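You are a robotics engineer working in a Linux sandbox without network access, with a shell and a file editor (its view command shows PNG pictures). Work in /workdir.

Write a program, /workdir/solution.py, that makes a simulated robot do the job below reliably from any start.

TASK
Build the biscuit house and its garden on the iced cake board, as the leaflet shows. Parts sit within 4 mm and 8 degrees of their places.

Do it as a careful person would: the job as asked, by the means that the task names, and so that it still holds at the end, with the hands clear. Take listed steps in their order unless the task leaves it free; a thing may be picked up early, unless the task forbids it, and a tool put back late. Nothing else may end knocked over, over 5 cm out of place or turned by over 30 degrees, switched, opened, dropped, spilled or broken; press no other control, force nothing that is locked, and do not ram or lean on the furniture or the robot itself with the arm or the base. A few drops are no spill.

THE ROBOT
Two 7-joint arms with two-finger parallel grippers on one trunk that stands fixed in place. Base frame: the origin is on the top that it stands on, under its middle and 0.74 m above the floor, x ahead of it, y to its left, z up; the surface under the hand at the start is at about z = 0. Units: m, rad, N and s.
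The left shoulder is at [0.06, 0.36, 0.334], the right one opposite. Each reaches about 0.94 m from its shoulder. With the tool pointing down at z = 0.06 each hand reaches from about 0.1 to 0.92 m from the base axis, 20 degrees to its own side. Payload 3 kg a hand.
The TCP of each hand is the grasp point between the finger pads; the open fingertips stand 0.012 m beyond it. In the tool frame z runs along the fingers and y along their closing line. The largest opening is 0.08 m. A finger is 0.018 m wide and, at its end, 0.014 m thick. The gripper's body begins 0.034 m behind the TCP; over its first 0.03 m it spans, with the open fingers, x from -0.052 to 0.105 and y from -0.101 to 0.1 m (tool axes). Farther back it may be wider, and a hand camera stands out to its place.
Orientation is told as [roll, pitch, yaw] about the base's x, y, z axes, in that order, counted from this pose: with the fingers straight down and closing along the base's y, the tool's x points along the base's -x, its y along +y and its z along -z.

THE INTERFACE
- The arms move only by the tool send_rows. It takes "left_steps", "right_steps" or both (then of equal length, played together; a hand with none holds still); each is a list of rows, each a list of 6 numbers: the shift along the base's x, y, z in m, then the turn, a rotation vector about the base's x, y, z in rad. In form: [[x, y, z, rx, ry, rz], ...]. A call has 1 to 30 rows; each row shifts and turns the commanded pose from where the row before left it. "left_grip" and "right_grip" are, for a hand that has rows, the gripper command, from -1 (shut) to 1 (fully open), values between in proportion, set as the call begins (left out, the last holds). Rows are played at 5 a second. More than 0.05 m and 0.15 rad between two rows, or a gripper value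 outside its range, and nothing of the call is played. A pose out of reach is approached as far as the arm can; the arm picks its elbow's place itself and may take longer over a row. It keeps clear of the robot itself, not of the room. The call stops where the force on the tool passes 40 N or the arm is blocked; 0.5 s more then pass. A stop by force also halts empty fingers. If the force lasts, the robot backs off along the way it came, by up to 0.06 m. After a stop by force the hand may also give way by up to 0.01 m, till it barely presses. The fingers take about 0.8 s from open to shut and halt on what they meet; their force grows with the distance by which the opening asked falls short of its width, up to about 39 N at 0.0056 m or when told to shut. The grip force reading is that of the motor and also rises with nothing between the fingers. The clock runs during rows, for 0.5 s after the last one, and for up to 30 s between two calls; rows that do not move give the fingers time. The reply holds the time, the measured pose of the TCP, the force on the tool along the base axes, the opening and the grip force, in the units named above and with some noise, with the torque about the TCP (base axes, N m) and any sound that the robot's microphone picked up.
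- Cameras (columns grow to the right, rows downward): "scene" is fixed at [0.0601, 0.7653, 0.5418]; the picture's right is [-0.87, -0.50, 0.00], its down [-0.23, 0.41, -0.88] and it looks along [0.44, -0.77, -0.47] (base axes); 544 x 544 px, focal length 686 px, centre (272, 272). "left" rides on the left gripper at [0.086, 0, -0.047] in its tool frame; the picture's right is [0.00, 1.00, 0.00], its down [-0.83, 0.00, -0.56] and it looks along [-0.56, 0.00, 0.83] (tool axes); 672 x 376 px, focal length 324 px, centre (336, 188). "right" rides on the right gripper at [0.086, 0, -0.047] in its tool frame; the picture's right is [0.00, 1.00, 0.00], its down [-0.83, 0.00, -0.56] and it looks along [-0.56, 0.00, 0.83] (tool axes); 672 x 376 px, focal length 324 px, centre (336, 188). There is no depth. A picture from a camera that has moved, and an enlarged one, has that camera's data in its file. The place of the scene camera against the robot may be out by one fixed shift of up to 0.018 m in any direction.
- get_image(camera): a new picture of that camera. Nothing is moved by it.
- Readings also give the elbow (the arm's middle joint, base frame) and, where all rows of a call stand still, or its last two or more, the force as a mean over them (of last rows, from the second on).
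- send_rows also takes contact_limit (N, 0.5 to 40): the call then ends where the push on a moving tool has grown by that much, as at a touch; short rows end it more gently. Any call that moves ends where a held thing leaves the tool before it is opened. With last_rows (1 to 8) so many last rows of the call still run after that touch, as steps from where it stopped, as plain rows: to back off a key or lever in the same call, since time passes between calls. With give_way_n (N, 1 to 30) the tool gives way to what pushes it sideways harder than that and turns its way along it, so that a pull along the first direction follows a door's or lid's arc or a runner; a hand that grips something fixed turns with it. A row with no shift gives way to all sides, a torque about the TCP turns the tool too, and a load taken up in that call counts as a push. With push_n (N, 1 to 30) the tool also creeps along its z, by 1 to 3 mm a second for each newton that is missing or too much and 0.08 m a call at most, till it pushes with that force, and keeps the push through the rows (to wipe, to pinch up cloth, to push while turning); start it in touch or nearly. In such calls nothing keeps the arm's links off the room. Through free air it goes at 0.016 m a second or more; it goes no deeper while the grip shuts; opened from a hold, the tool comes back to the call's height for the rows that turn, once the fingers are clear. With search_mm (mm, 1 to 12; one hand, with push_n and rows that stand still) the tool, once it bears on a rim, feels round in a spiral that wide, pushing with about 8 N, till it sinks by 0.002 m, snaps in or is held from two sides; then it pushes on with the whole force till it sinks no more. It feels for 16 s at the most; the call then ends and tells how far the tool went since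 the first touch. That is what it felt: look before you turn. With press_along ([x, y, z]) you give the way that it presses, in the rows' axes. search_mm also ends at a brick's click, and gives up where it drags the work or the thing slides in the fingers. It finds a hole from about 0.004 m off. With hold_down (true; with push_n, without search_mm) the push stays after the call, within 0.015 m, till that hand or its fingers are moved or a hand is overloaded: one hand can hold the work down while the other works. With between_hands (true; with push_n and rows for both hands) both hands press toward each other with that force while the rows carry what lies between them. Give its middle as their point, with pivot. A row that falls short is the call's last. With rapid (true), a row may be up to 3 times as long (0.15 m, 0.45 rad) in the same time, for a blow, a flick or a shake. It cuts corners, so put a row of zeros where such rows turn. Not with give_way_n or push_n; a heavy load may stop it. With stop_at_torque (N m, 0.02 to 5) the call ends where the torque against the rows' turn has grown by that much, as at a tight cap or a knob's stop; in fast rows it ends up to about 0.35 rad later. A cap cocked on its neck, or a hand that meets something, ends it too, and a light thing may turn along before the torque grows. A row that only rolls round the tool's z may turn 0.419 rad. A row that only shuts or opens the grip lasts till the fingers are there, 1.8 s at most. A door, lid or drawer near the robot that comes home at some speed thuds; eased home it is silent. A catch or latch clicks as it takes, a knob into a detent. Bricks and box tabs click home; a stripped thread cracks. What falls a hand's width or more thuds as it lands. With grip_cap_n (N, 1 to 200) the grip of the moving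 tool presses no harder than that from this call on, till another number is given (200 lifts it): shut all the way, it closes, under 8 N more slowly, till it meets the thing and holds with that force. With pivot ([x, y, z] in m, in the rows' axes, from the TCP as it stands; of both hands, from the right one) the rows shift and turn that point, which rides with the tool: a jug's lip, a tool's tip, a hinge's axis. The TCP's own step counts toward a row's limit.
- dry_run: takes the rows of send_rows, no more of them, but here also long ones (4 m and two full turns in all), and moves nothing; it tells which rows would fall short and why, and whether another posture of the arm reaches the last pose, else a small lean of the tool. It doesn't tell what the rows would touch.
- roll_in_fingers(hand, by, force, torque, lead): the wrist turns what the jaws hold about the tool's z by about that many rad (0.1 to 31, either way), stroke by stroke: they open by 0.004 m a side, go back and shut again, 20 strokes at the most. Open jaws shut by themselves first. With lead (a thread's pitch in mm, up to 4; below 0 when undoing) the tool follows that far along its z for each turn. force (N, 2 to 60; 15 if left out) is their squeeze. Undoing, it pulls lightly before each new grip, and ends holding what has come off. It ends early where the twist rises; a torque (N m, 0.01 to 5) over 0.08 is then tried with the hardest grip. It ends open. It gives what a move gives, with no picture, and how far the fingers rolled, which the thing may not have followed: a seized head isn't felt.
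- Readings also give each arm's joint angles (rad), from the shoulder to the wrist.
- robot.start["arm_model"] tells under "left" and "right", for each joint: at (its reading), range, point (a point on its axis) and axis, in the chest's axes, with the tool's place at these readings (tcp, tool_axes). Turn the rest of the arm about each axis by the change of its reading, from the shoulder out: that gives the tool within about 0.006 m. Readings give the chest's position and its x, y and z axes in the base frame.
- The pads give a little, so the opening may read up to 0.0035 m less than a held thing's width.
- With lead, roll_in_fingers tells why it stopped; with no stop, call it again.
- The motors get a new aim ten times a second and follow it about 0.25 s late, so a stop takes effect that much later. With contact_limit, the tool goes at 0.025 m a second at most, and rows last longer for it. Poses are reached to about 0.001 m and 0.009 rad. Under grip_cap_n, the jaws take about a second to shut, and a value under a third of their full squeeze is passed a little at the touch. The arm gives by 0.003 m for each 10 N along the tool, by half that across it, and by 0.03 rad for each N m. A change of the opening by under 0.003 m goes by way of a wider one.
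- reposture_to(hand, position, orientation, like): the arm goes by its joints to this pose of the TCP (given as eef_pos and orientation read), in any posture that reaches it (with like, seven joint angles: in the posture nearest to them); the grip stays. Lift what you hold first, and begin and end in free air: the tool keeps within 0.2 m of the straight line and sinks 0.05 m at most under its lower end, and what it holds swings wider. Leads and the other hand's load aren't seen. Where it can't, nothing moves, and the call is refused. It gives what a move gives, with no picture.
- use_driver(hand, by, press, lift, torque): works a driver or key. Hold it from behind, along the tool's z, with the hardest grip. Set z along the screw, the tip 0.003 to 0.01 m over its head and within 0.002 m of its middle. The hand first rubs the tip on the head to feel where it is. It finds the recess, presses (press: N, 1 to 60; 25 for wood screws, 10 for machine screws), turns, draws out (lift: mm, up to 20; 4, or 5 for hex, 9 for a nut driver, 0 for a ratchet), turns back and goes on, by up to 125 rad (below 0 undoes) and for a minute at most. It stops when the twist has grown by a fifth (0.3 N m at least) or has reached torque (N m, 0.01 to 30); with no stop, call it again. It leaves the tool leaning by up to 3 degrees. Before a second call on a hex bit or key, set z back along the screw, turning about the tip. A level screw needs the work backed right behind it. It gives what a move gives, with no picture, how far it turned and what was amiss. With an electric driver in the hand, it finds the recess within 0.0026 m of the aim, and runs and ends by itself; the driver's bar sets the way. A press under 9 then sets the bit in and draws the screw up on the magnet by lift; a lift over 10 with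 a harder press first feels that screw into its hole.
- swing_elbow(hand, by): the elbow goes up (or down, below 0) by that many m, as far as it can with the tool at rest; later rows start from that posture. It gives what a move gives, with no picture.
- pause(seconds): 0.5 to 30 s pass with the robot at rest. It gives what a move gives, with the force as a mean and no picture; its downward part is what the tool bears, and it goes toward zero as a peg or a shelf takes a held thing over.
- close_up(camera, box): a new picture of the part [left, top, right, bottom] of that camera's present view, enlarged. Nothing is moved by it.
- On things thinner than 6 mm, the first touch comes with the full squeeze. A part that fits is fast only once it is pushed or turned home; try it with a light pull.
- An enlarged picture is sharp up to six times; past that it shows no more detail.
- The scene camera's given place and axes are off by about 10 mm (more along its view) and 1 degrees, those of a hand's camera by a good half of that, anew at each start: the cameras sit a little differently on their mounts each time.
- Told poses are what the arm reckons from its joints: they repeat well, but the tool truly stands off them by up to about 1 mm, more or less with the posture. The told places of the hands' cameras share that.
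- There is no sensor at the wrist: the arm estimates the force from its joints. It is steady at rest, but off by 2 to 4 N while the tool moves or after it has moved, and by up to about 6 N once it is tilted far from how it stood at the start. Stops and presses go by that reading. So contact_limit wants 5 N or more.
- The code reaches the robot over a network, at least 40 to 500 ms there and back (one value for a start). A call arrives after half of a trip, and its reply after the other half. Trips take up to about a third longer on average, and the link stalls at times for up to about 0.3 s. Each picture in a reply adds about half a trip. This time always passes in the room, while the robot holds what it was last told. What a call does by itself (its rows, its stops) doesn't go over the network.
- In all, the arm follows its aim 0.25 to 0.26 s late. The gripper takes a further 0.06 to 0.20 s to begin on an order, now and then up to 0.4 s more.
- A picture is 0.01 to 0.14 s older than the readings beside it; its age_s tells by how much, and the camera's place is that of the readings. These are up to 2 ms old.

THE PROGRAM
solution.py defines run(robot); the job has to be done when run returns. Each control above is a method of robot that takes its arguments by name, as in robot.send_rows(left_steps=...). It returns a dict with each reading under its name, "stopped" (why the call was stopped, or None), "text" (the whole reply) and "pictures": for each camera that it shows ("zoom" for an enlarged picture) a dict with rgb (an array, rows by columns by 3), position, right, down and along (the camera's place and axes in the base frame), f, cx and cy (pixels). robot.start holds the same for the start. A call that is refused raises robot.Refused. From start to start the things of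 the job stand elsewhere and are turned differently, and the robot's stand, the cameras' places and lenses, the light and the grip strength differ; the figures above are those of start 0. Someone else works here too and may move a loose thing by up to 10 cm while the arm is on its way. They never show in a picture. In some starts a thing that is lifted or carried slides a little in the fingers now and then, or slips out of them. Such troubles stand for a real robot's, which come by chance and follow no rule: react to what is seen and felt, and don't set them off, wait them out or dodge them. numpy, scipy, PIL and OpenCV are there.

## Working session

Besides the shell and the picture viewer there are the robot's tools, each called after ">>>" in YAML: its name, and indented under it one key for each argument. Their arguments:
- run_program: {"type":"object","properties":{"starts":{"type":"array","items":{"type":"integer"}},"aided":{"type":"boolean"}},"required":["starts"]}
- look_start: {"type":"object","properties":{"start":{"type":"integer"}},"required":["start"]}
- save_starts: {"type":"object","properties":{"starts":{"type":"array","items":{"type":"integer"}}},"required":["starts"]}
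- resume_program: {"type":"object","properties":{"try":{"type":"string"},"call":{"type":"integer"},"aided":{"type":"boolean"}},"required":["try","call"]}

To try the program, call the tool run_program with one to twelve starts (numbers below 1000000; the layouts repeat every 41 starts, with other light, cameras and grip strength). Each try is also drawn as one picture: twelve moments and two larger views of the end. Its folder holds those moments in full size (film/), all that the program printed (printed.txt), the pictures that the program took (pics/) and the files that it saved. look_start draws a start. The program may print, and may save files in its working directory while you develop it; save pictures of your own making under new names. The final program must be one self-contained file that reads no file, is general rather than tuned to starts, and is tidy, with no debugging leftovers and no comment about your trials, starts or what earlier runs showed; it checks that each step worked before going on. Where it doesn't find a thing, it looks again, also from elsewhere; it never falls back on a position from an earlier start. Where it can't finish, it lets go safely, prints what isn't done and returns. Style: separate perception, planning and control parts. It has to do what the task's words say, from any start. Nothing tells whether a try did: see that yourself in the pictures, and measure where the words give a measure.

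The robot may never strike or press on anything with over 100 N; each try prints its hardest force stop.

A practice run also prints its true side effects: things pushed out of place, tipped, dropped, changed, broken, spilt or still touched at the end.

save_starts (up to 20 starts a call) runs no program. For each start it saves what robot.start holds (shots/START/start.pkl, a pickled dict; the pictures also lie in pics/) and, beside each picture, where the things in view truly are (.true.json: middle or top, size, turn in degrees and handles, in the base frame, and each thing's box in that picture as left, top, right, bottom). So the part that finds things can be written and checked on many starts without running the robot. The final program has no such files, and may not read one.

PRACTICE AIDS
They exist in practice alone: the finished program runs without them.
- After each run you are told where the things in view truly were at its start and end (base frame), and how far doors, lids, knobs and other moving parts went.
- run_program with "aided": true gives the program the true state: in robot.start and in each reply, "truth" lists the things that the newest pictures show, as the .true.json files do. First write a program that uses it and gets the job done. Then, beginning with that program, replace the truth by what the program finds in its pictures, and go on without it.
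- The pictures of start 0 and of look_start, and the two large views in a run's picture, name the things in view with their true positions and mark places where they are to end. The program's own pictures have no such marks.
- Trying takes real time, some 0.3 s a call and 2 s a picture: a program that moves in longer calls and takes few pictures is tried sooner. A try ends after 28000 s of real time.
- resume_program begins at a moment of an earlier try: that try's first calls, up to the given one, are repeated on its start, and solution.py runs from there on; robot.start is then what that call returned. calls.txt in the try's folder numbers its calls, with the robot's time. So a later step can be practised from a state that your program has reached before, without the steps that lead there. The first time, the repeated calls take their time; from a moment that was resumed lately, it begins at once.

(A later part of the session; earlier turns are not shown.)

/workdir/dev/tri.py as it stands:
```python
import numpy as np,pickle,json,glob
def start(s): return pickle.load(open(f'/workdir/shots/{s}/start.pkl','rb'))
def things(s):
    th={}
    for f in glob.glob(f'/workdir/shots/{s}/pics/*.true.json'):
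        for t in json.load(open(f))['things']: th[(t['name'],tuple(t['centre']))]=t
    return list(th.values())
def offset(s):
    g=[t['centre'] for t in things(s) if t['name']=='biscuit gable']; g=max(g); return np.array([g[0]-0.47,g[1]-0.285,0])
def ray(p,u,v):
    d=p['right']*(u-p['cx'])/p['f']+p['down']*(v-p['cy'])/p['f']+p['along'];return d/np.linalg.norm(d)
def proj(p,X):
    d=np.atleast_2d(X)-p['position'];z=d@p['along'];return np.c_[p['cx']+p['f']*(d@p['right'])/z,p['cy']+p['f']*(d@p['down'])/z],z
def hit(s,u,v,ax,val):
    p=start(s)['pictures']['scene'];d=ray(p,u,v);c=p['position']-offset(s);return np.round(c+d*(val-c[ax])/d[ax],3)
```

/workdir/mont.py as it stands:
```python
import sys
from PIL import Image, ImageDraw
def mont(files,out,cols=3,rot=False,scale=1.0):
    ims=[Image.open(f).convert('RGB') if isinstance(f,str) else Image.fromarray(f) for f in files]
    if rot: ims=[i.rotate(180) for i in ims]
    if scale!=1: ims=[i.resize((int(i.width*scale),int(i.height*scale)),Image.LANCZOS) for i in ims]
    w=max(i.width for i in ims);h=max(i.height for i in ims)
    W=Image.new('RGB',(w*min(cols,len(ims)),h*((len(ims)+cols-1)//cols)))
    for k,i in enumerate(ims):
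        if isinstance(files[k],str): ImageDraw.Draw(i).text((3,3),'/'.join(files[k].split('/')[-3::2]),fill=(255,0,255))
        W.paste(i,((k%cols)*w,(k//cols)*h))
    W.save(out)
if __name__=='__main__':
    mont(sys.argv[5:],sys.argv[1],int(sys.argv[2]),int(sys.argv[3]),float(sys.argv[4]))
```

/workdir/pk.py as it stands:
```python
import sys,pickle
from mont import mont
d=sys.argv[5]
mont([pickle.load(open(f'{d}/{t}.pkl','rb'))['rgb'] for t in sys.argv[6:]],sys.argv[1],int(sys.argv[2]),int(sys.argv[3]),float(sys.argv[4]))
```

View /tmp/b.png

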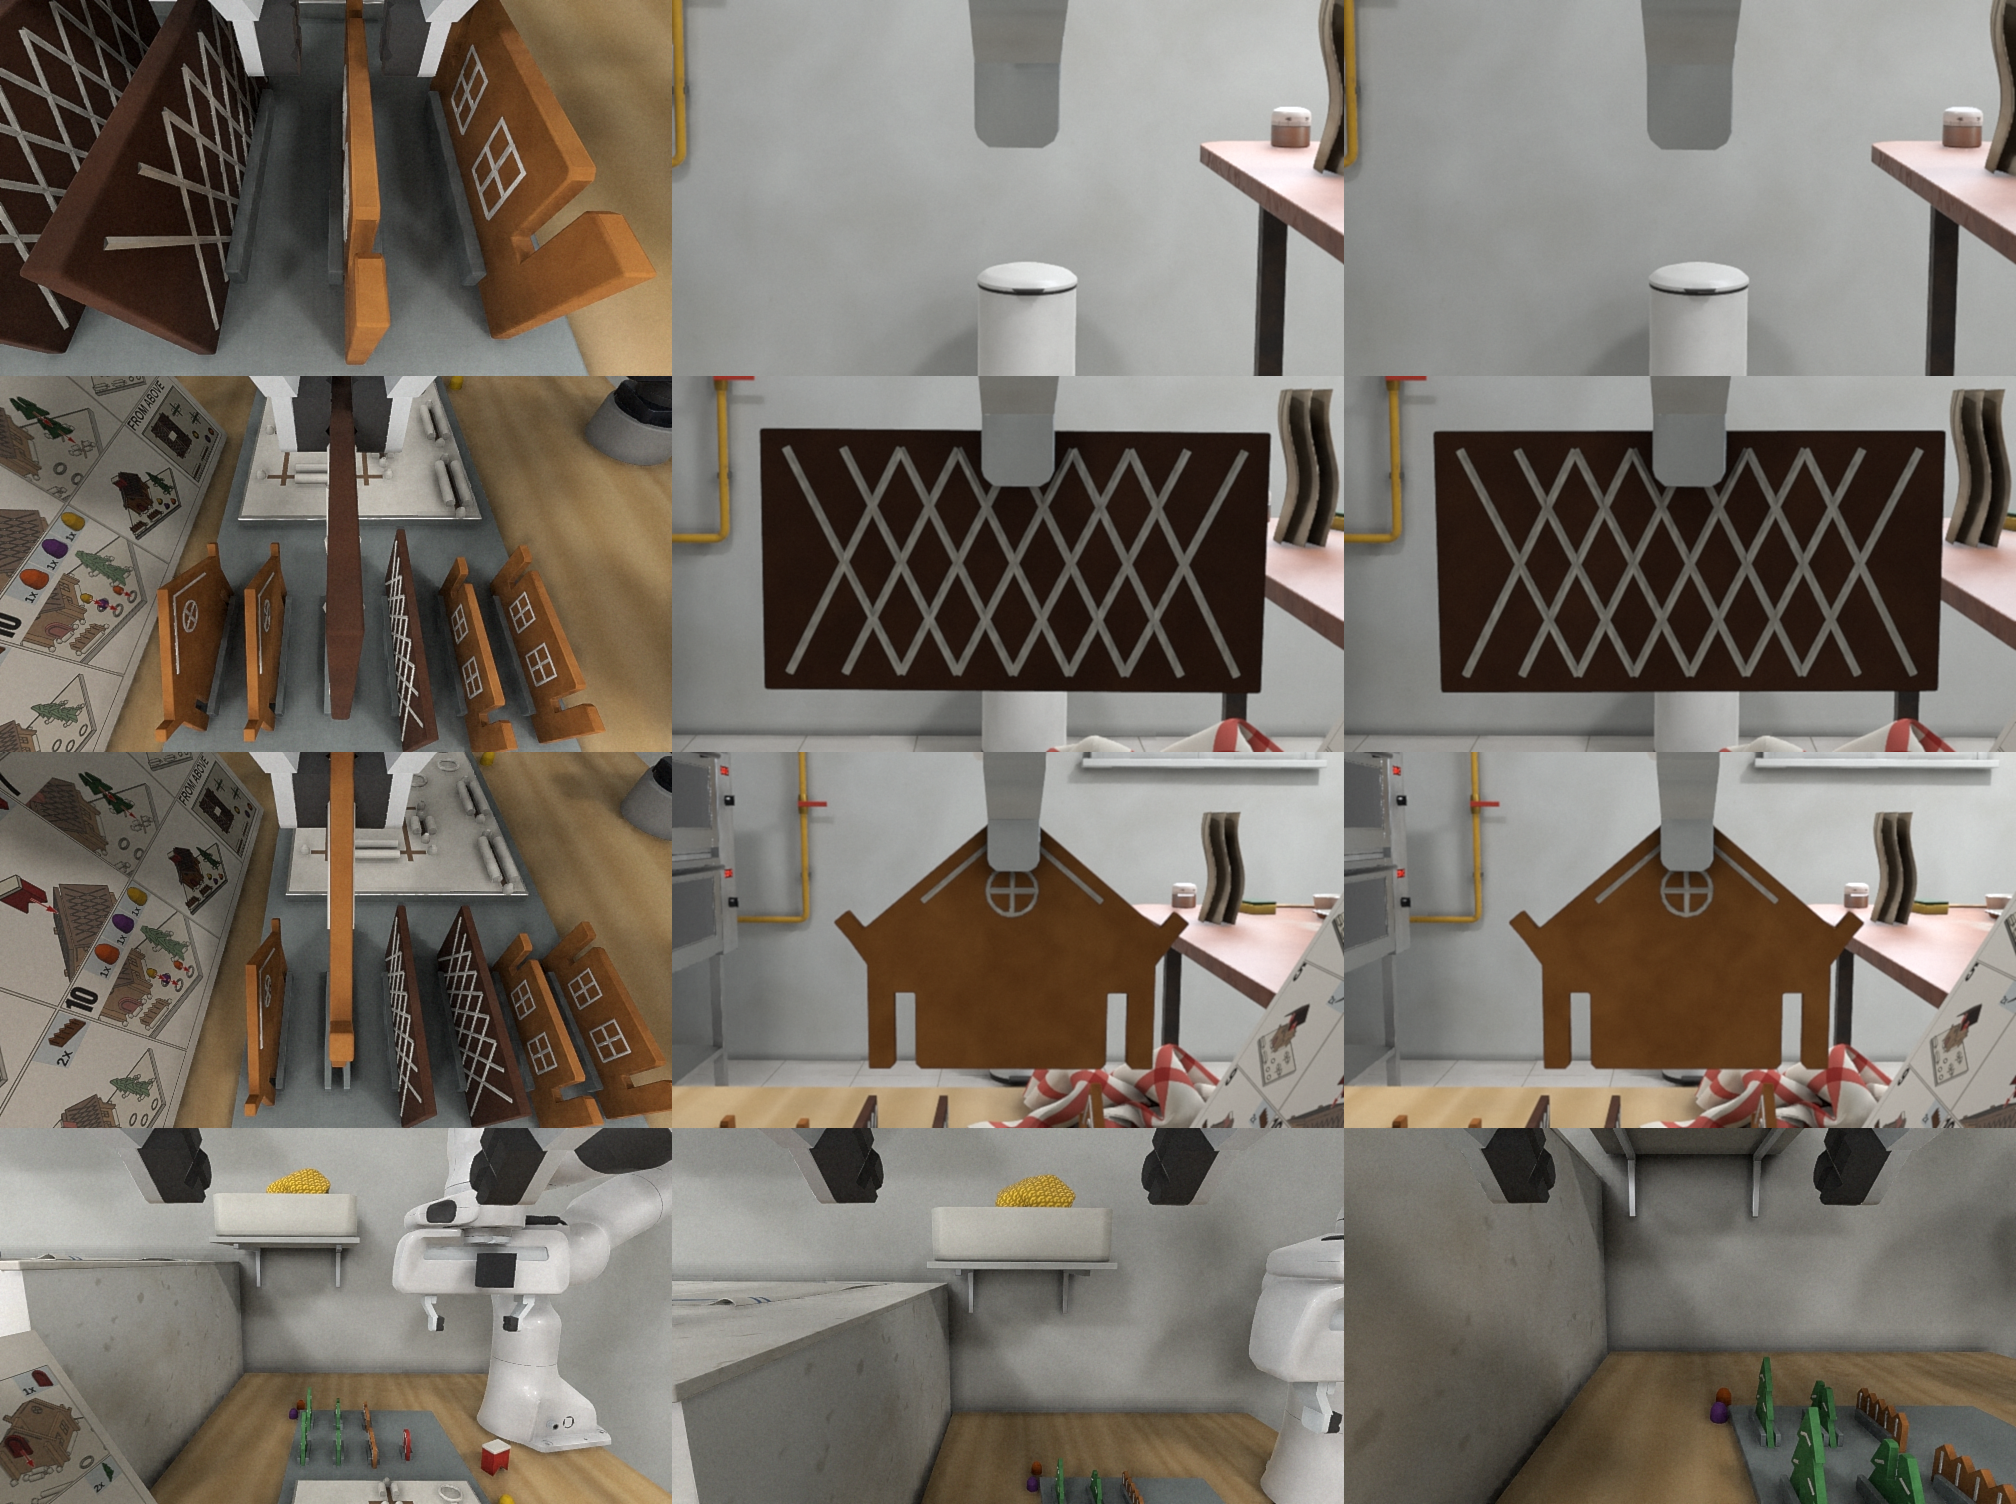

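```bash
cd /workdir; python3 pk.py /tmp/b.png 3 1 1 runs/008_start0 fence_own fence_az short_az tall_own tall_az door_az door_own door_bz chim0z chim1z gum1z rackz
```

```text
(no output)
```

View /tmp/b.png

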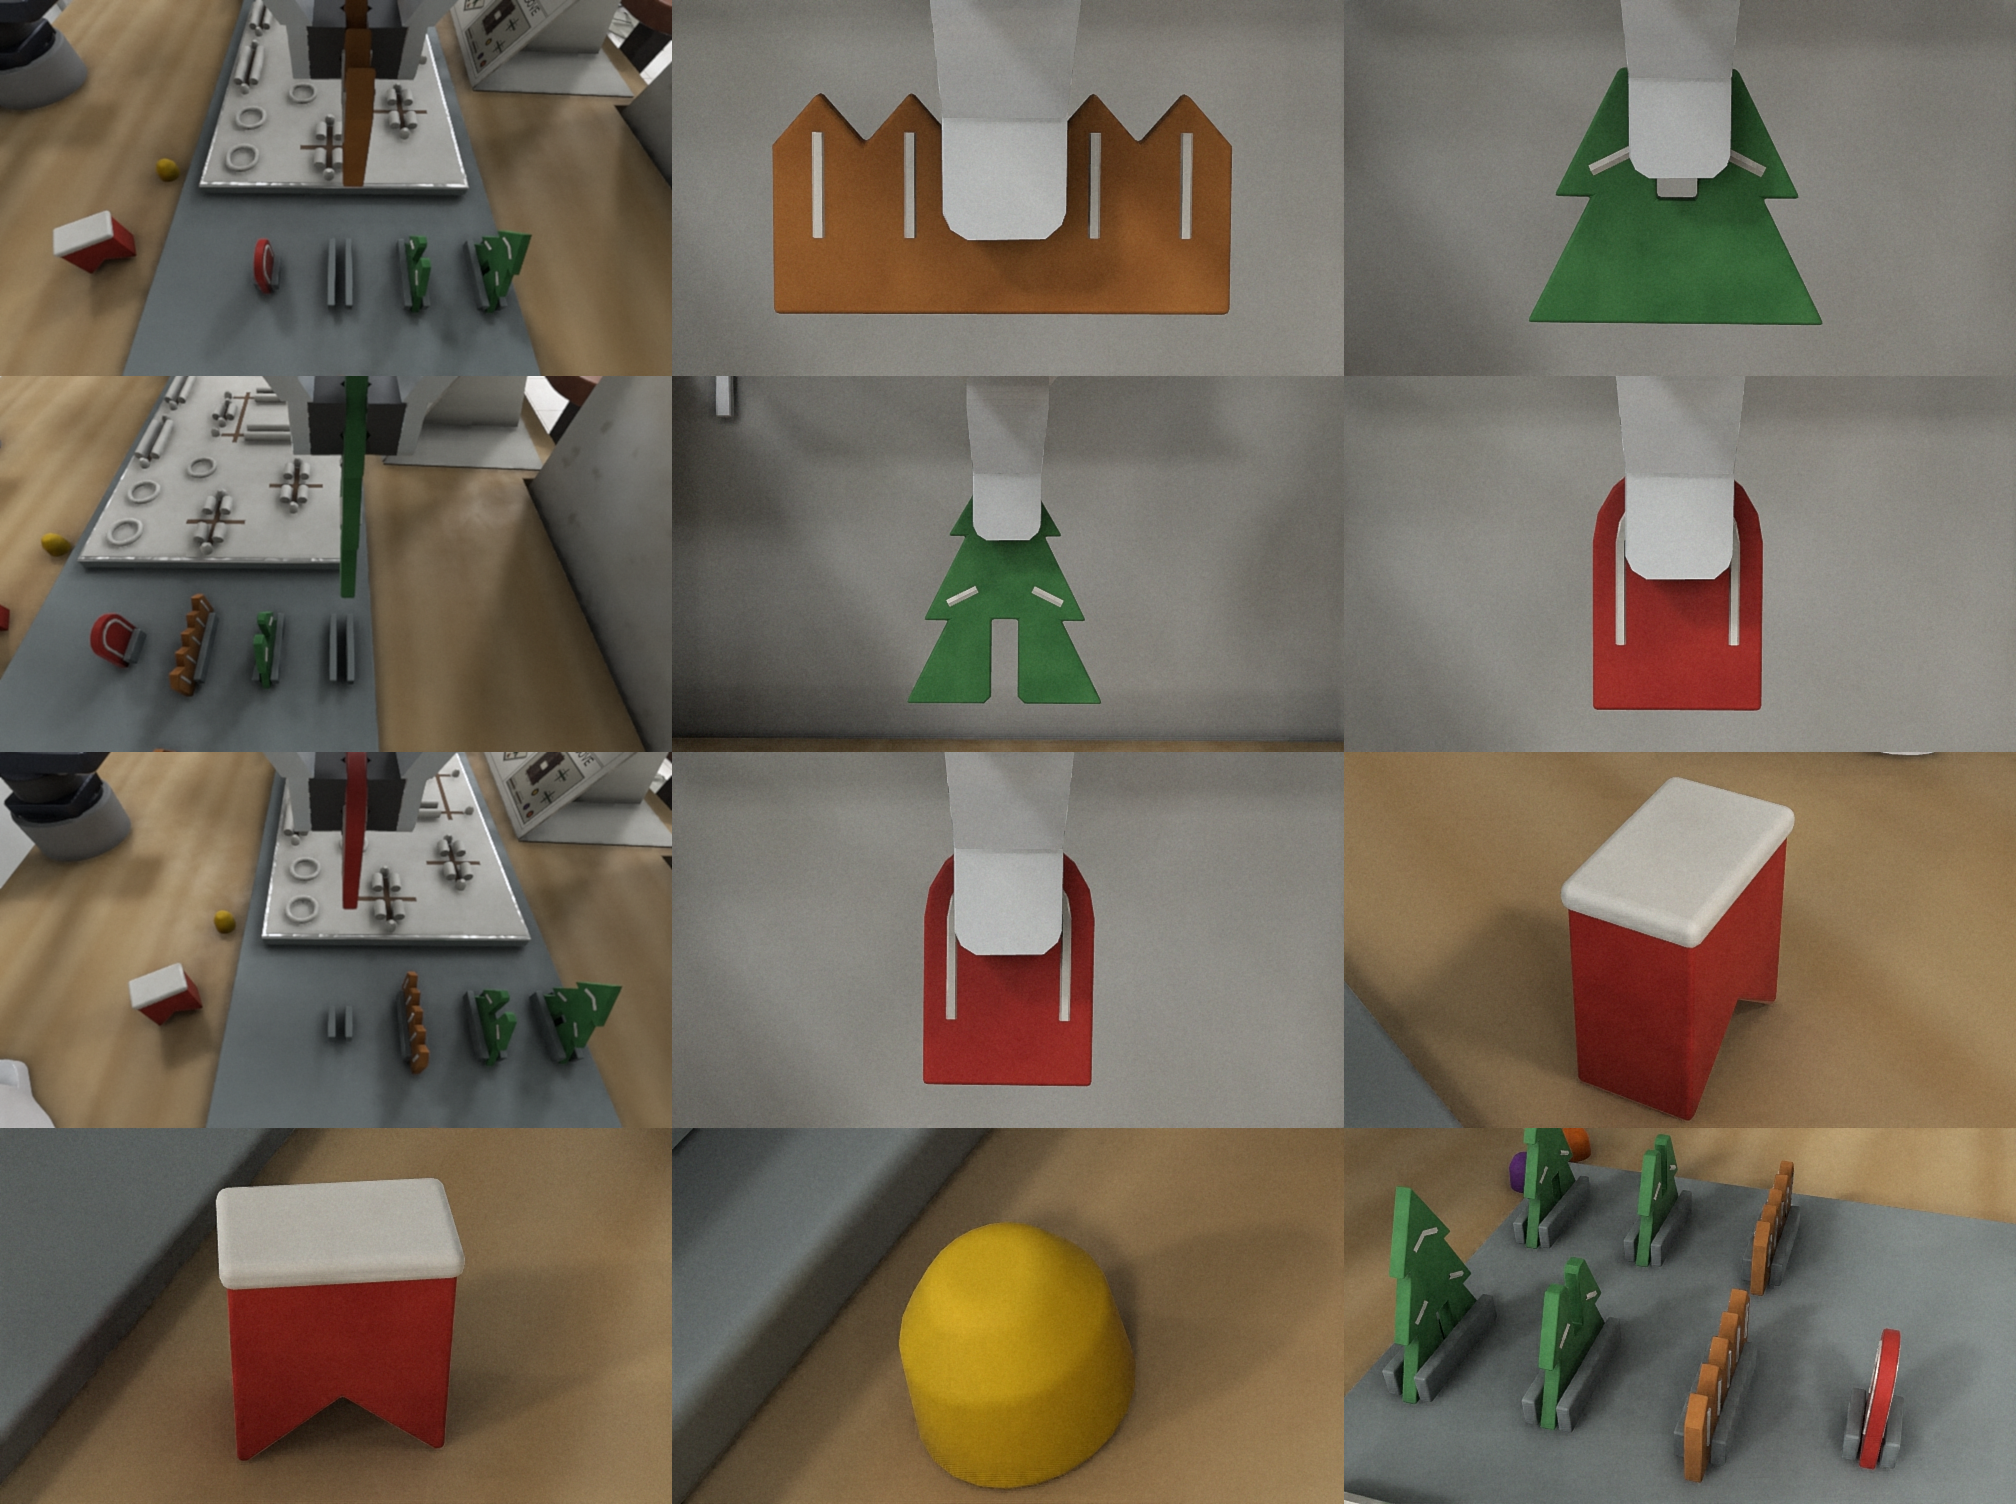

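```bash
cd /workdir; cat > /tmp/t.py <<'E'
import sys;sys.path.insert(0,'dev')
import numpy as np,pickle,cv2
from tri import ray
from scipy.spatial.transform import Rotation as Rot
g=pickle.load(open('dev/g0.pkl','rb'))
L=lambda t:pickle.load(open(f'runs/008_start0/{t}.pkl','rb'))
def corr(p):
    p=dict(p)
    if p['cam']=='left':
        R=np.c_[p['right'],p['down'],p['along']];p['position']=p['position']+R@[.00126,-.00053,.00068]
        R=R@Rot.from_rotvec([-.00836,-.00089,-.0042]).as_matrix();p['right'],p['down'],p['along']=R.T
    return p
for n,w in (('gable',132),('fence',70),('short',56),('tall',56),('door',30),('roof',134)):
    p=corr(L(n+'_az'));h='left' if p['cam']=='right' else 'right';c=np.array(p['read'][h+'_eef_pos']);y=c[1]+(0.003 if h=='right' else -0.003)
    im=cv2.resize(p['rgb'],None,fx=3,fy=3,interpolation=cv2.INTER_CUBIC)
    hsv=cv2.cvtColor(cv2.GaussianBlur(im,(0,0),2),cv2.COLOR_RGB2HSV);m=(hsv[...,1]>(135 if n=='gable' else 75)).astype(np.uint8)
    if n=='gable': m&=(hsv[...,2]<160).astype(np.uint8)
    cs,_=cv2.findContours(m,cv2.RETR_EXTERNAL,cv2.CHAIN_APPROX_NONE);cc=max(cs,key=cv2.contourArea)
    P=[]
    for u,v in (cc[:,0]+.5)/3:
        d=ray(p,u,v);X=p['position']+d*(y-p['position'][1])/d[1];P.append([X[0],X[2]])
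    P=np.array(P)*1000;P-=[(P[:,0].max()+P[:,0].min())/2,np.percentile(P[:,1],5)]
    print(n,np.ptp(P,axis=0).round(1),cv2.approxPolyDP(P.astype(np.float32)[:,None],0.33,True)[:,0].astype(float).round(1).tolist())
def tri(obs):
    A=np.zeros((3,3));b=np.zeros(3)
    for p,u,v in obs:
        d=ray(p,672-u,376-v);M=np.eye(3)-np.outer(d,d);A+=M;b+=M@p['position']
    return np.linalg.solve(A,b).round(4)
r=[corr(L(f'room{k}')) for k in range(3)]
T=lambda *a:tri([(r[k],q[0]-672*k,q[1]-1128) for k,q in enumerate(a) if q])
print('corner',T((244,1372),(950,1412),(1608,1352)))
print('cab top',T((241,1262),(949,1284)))
print('shelf front',T((360,1238),(1117,1262)),T((210,1238),(927,1262)))
print('tub',T((356,1194),(1111,1208)),T((214,1194),(932,1208)),T((305,1168),(1045,1175)))
print('bracket',T((338,1286),(1064,1313),(1756,1216)))
c=[corr(L(f'chim{k}z')) for k in range(2)]
C=lambda a,b:tri([(c[0],a[0]-1344,a[1]-752),(c[1],b[0],b[1]-1128)])
print(C((1692,1120),(240,1461)),C((1738,997),(342,1398)),C((1777,1001),(443,1448)))
E
python3 /tmp/t.py
```

```text
gable [129.1 101.5] [[52.6, 1.0], [53.0, 39.9], [55.4, 43.4], [58.4, 45.5], [58.9, 47.5], [61.3, 50.4], [61.7, 51.7], [64.3, 54.7], [64.5, 55.6], [61.0, 58.9], [59.9, 59.3], [55.9, 54.6], [54.5, 54.0], [53.4, 54.2], [47.1, 58.8], [11.5, 89.2], [11.4, 84.1], [34.0, 64.9], [34.2, 63.8], [33.0, 62.5], [31.8, 62.8], [11.2, 80.6], [10.8, 78.3], [9.8, 76.5], [7.8, 74.7], [10.1, 70.9], [10.5, 68.3], [9.8, 63.9], [8.2, 61.2], [4.6, 58.6], [2.5, 57.9], [-0.2, 57.5], [-3.7, 58.3], [-7.3, 61.1], [-9.5, 64.8], [-10.0, 67.5], [-9.1, 71.9], [-6.8, 75.3], [-8.7, 77.4], [-9.5, 81.6], [-31.1, 63.3], [-32.6, 63.0], [-33.7, 64.2], [-33.5, 65.2], [-9.5, 85.0], [-9.5, 90.2], [-53.0, 54.4], [-53.9, 54.0], [-55.2, 54.7], [-59.6, 59.9], [-60.8, 59.6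], [-64.5, 56.4], [-53.1, 40.3], [-53.2, 1.8], [-52.7, 1.3], [-46.4, 1.3], [-44.1, 3.3], [-43.7, 29.4], [-42.9, 30.4], [-36.8, 30.4], [-35.7, 29.6], [-35.3, 28.6], [-35.7, 4.2], [-35.3, 2.7], [-33.7, 1.2], [8.3, 1.0], [9.7, -0.1], [9.0, -2.2], [11.4, -4.7], [12.0, -4.4], [10.6, -6.1], [11.2, -8.3], [14.5, -10.7], [17.2, -11.3], [18.3, -11.1], [20.2, -9.5], [15.9, -7.9], [13.4, -5.7], [12.2, -3.9], [13.0, 0.1], [13.6, 0.8], [15.2, 1.0], [31.5, 0.9], [33.1, 0.2], [35.1, 3.1], [35.4, 29.0], [36.7, 30.0], [42.3, 30.0], [43.6, 29.1], [43.5, 3.3], [45.3, 1.1], [46.2, 0.7]]
fence [69.9 33.9] [[-34.9, 1.0], [-34.8, 26.0], [-27.7, 33.8], [-26.9, 33.7], [-20.8, 26.8], [-19.6, 27.5], [-14.2, 33.6], [-13.6, 33.8], [-9.9, 29.5], [-9.8, 15.6], [-9.2, 13.9], [-6.6, 11.6], [5.0, 11.4], [8.0, 13.2], [9.1, 15.6], [9.4, 28.9], [13.6, 33.7], [14.3, 33.5], [20.8, 26.6], [27.0, 33.4], [27.8, 33.6], [34.9, 25.8], [34.9, 1.6], [34.3, 0.0], [-33.9, 0.3]]
short [54.7 47.7] [[-27.3, 0.1], [-16.2, 23.2], [-16.8, 23.9], [-22.2, 23.9], [-22.4, 24.5], [-11.3, 46.8], [-10.4, 47.4], [-10.1, 46.0], [-10.1, 32.9], [-16.3, 29.8], [-16.4, 28.6], [-15.5, 27.6], [-9.7, 30.4], [-7.0, 27.4], [-4.1, 27.2], [-4.0, 24.5], [-3.5, 23.7], [1.1, 23.5], [3.6, 23.9], [3.9, 27.0], [5.3, 27.1], [7.6, 28.6], [8.9, 30.8], [15.1, 27.8], [16.3, 28.7], [16.2, 30.0], [9.1, 33.6], [9.6, 47.6], [10.5, 47.4], [22.2, 24.7], [22.0, 24.0], [16.5, 23.9], [16.1, 23.2], [27.3, 0.3]]
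tall [54.4 57.6] [[-27.0, 0.1], [-26.9, 1.7], [-16.1, 23.3], [-16.6, 24.0], [-21.6, 23.9], [-22.3, 24.4], [-11.1, 46.7], [-11.4, 47.8], [-14.9, 47.9], [-15.1, 48.4], [-10.4, 56.3], [-10.1, 50.7], [-9.6, 49.0], [-6.9, 46.3], [5.3, 46.1], [8.2, 48.0], [9.3, 50.2], [9.7, 57.5], [15.3, 48.1], [14.9, 47.8], [11.7, 47.8], [11.1, 46.9], [22.2, 24.5], [22.0, 24.0], [16.8, 23.9], [16.1, 23.0], [26.8, 1.8], [27.2, 0.1], [5.6, 0.2], [4.3, 1.5], [4.0, 2.9], [3.8, 23.8], [2.9, 24.4], [-2.3, 24.4], [-3.8, 23.8], [-4.0, 2.1], [-5.8, 0.1]]
door [30.  41.1] [[-14.6, 0.2], [-15.0, 1.2], [-14.8, 30.0], [-14.0, 34.7], [-12.1, 38.2], [-9.8, 40.5], [-9.8, 34.4], [-10.8, 30.1], [-10.8, 11.9], [-9.6, 11.6], [-9.1, 12.1], [-9.2, 25.4], [-6.3, 23.3], [5.4, 23.2], [7.8, 24.6], [9.2, 26.7], [9.2, 11.9], [10.2, 11.6], [10.8, 12.0], [10.9, 30.0], [10.4, 33.3], [9.3, 35.5], [9.7, 41.0], [11.4, 39.5], [14.1, 34.9], [14.9, 30.1], [14.7, 0.3], [14.1, -0.1]]
roof [154.6  70.7] [[77.3, 11.3], [77.0, 18.3], [59.8, 28.4], [56.4, 29.9], [55.6, 31.1], [55.6, 44.5], [56.2, 46.0], [55.6, 50.1], [55.7, 67.9], [0.5, 68.4], [0.3, 58.8], [3.3, 64.3], [5.7, 64.7], [11.9, 52.4], [12.8, 53.2], [18.7, 64.6], [20.6, 64.6], [27.0, 52.0], [33.2, 64.2], [34.0, 64.5], [35.7, 63.7], [35.9, 63.0], [28.6, 48.9], [34.2, 37.1], [48.2, 63.7], [49.0, 64.1], [50.6, 63.5], [50.5, 62.1], [36.0, 33.9], [50.0, 4.7], [49.8, 3.6], [48.3, 2.8], [47.5, 3.3], [34.3, 30.4], [28.2, 18.9], [35.1, 4.6], [34.7, 3.7], [33.6, 3.0], [32.9, 3.1], [26.7, 15.5], [20.0, 3.2], [17.8, 3.4], [11.6, 15.6], [5.4, 3.7], [3.0, 3.5], [-3.3, 15.8], [-9.5, 3.9], [-10.1, 3.5], [-11.9, 3.6], [-18.3, 16.0], [-25.0, 3.7], [-26.8, 3.7], [-33.3, 16.2], [-39.6, 4.2], [-41.8, 3.8], [-48.3, 16.4], [-54.6, 4.3], [-55.5, 4.0], [-56.9, 4.8], [-56.9, 5.8], [-50.0, 19.9], [-55.6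, 31.4], [-69.4, 4.6], [-70.1, 4.1], [-71.2, 4.4], [-72.1, 5.3], [-57.1, 34.7], [-71.6, 64.0], [-71.0, 65.0], [-69.5, 65.6], [-68.8, 65.0], [-55.7, 38.1], [-49.6, 49.4], [-56.4, 63.6], [-56.5, 64.4], [-55.0, 65.3], [-53.8, 64.8], [-48.1, 52.8], [-41.8, 64.8], [-41.1, 65.3], [-39.0, 64.7], [-33.0, 52.7], [-26.3, 65.1], [-24.3, 65.0], [-18.2, 52.8], [-17.7, 52.8], [-16.8, 54.8], [-18.9, 56.8], [-19.6, 58.8], [-19.8, 68.7], [-76.1, 69.4], [-76.6, 69.1], [-77.3, 1.7], [-77.0, 0.8], [44.9, -0.4], [48.1, -1.3], [54.5, -0.6], [55.0, -0.3], [55.3, 24.2], [56.3, 29.9], [57.5, 28.3], [57.3, 27.6], [56.7, 28.0], [56.8, 27.3], [57.8, 27.9], [57.7, 25.7], [58.7, 25.8], [58.4, 25.6], [59.7, 23.3], [60.7, 23.1], [60.4, 22.8], [61.0, 22.5], [61.1, 23.9], [62.3, 23.7], [62.3, 22.0], [63.5, 21.6], [63.6, 20.8]]
corner [ 0.6928 -0.6716 -0.0028]
cab top [ 0.6898 -0.6797  0.3173]
shelf front [ 0.3729 -0.4447  0.3697] [ 0.6848 -0.4502  0.3681]
tub [ 0.3817 -0.4632  0.4586] [ 0.6757 -0.4608  0.4566] [ 0.4892 -0.4871  0.5153]
bracket [ 0.4171 -0.6589  0.2525]
[ 1.815e-01 -2.023e-01  1.000e-04] [ 0.166  -0.2104  0.0132] [ 0.1504 -0.2182 -0.0004]
```

```bash
cd /workdir; ls -l --time-style=full-iso runs/008_start0/{solution.py,film.png}; cat > /tmp/t.py <<'E'
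import sys;sys.path.insert(0,'dev')
from tri import *
import cv2
from PIL import Image
for t in ['cal6']+[f'top{k}' for k in range(6)]+['low0','rack0','hand0']:
    r=pickle.load(open(f'runs/007_start0/{t}.pkl','rb'))['read'];print(t,r['left_eef_pos'],r['left_joint angles'])
out=[]
for s in range(41):
    d=start(s);o=offset(s);row=[]
    # leaflet lower right, then board
    a,b=np.meshgrid(np.linspace(0.12,-0.05,120),np.linspace(0.13,-0.02,110))
    X=np.stack([0.527+b*0.45,a,b*0.89],-1).reshape(-1,3)+o
    best=None
    for c in ('left','scene'):
        p=d['pictures'][c];u,z=proj(p,X);H,W=p['rgb'].shape[:2]
        if c=='scene' or ((u[:,0]>0)&(u[:,0]<W)&(u[:,1]>0)&(u[:,1]<H)).mean()>0.83: break
    u=u.reshape(110,120,2).astype(np.float32);im=cv2.remap(p['rgb'],u[...,0],u[...,1],cv2.INTER_CUBIC)
    im=np.clip(im*(230/np.percentile(im,90)),0,255).astype(np.uint8)
    a,b=np.meshgrid(np.linspace(0.45,-0.45,210),np.linspace(0.57,0.13,110));X=np.stack([b,a,0*a+0.02],-1).reshape(-1,3)+o
    p=d['pictures']['scene'];u=proj(p,X)[0].reshape(110,210,2).astype(np.float32)
    out.append(np.hstack([im,cv2.remap(p['rgb'],u[...,0],u[...,1],cv2.INTER_LINEAR)]))
from mont import mont
mont(out,'/tmp/a.png',6)
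E
PYTHONPATH=. python3 /tmp/t.py
```

```text
-rw-r--r-- 1 agent agent 1320304 1970-01-01 00:00:00.000000000 +0000 runs/008_start0/film.png
-rw-r--r-- 1 agent agent    7635 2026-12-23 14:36:43.617060984 +0000 runs/008_start0/solution.pyTraceback (most recent call last):
  File "/tmp/t.py", line 3, in <module>
    import cv2
ModuleNotFoundError: No module named 'cv2'
```

View /tmp/a.png

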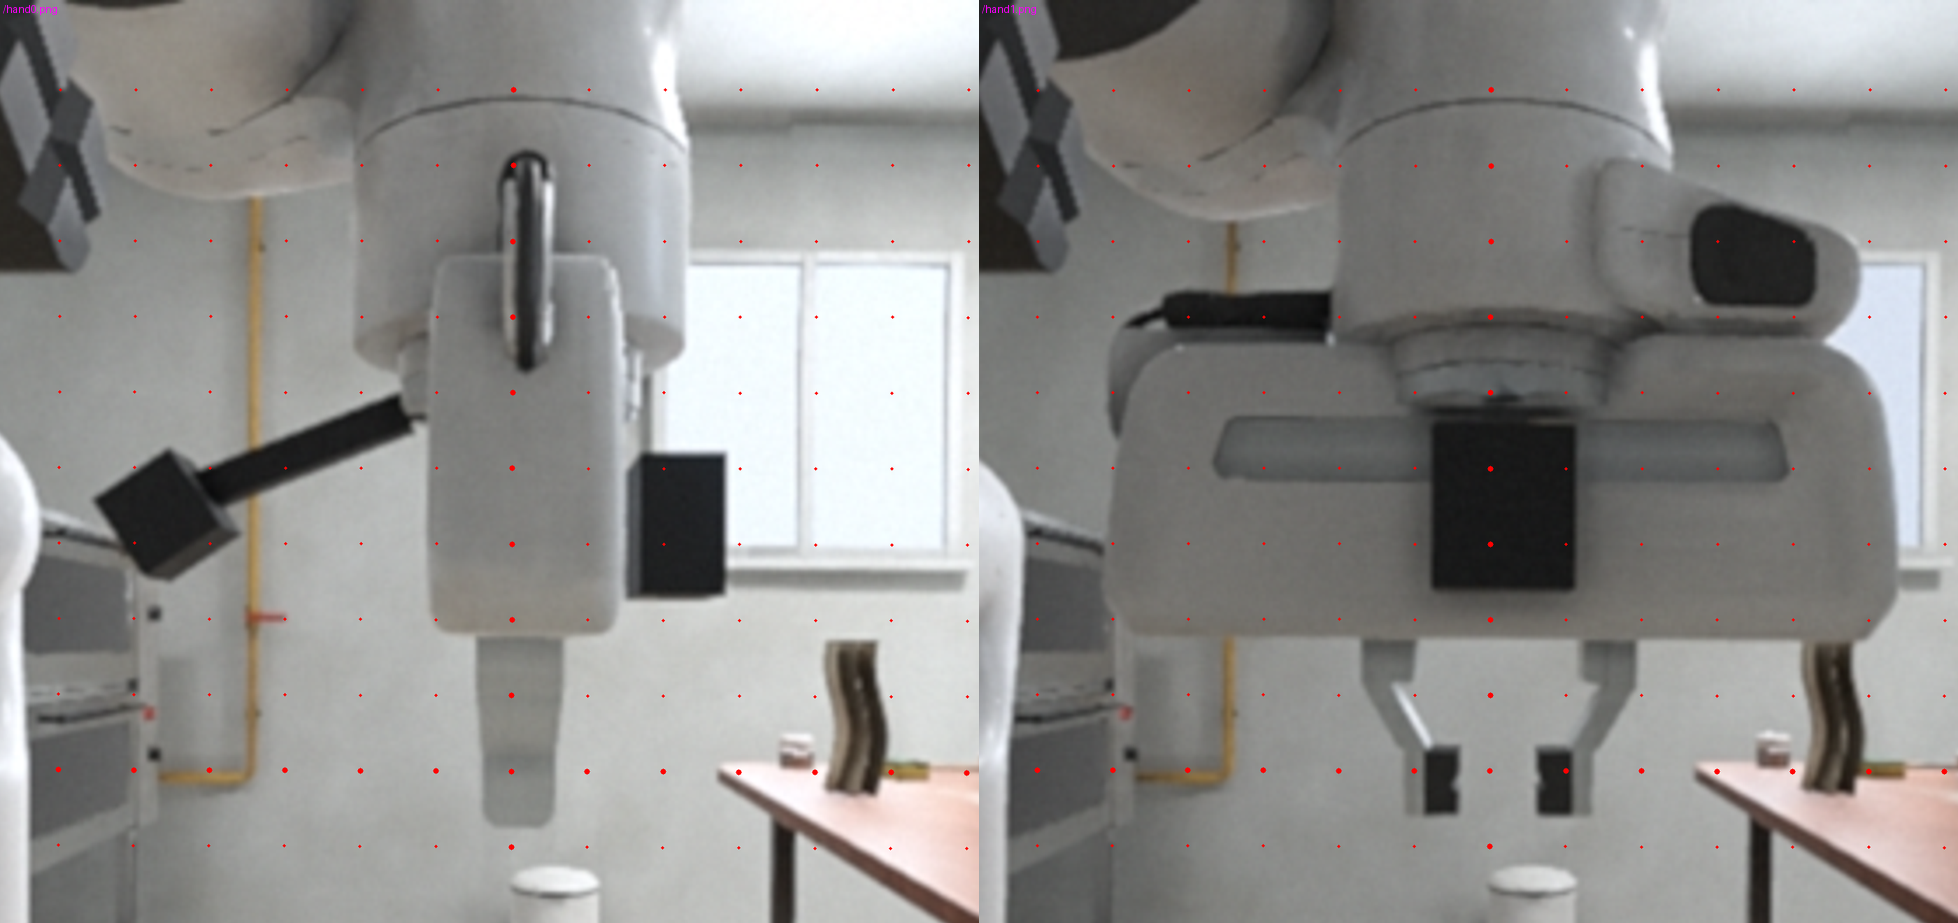

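```bash
cd /workdir; cp mont.py dev/; python3 /tmp/t.py
```

```text
cal6 [0.386, -0.0452, 0.2353] [-0.764, -0.881, 1.494, 2.299, 1.199, 1.161, 1.656]
top0 [0.3181, 0.0802, 0.1841] [-0.955, -0.424, 1.597, 2.419, 0.723, 1.384, 0.148]
top1 [0.3188, -0.0812, 0.1853] [-1.253, -0.623, 2.018, 2.004, 0.915, 1.524, 0.335]
top2 [0.3988, 0.0805, 0.1847] [-1.374, -0.572, 1.854, 2.178, 0.749, 1.511, 0.038]
top3 [0.3979, -0.0799, 0.1854] [-1.489, -0.759, 2.079, 1.78, 0.916, 1.639, 0.272]
top4 [0.4784, 0.0802, 0.1851] [-1.662, -0.735, 1.984, 1.902, 0.78, 1.641, -0.014]
top5 [0.4786, -0.0808, 0.1848] [-1.758, -0.894, 2.168, 1.484, 0.927, 1.754, 0.267]
low0 [0.3302, 0.07, 0.1303] [-0.513, -0.709, 1.709, 2.745, 1.211, 0.442, 0.122]
rack0 [0.349, 0.3903, 0.2712] [-0.44, -0.831, 0.36, 2.92, 0.311, 1.037, -1.927]
hand0 [0.3499, 0.1203, 0.2506] [-0.469, -0.937, 1.134, 2.653, 0.904, 1.196, 0.002]
```

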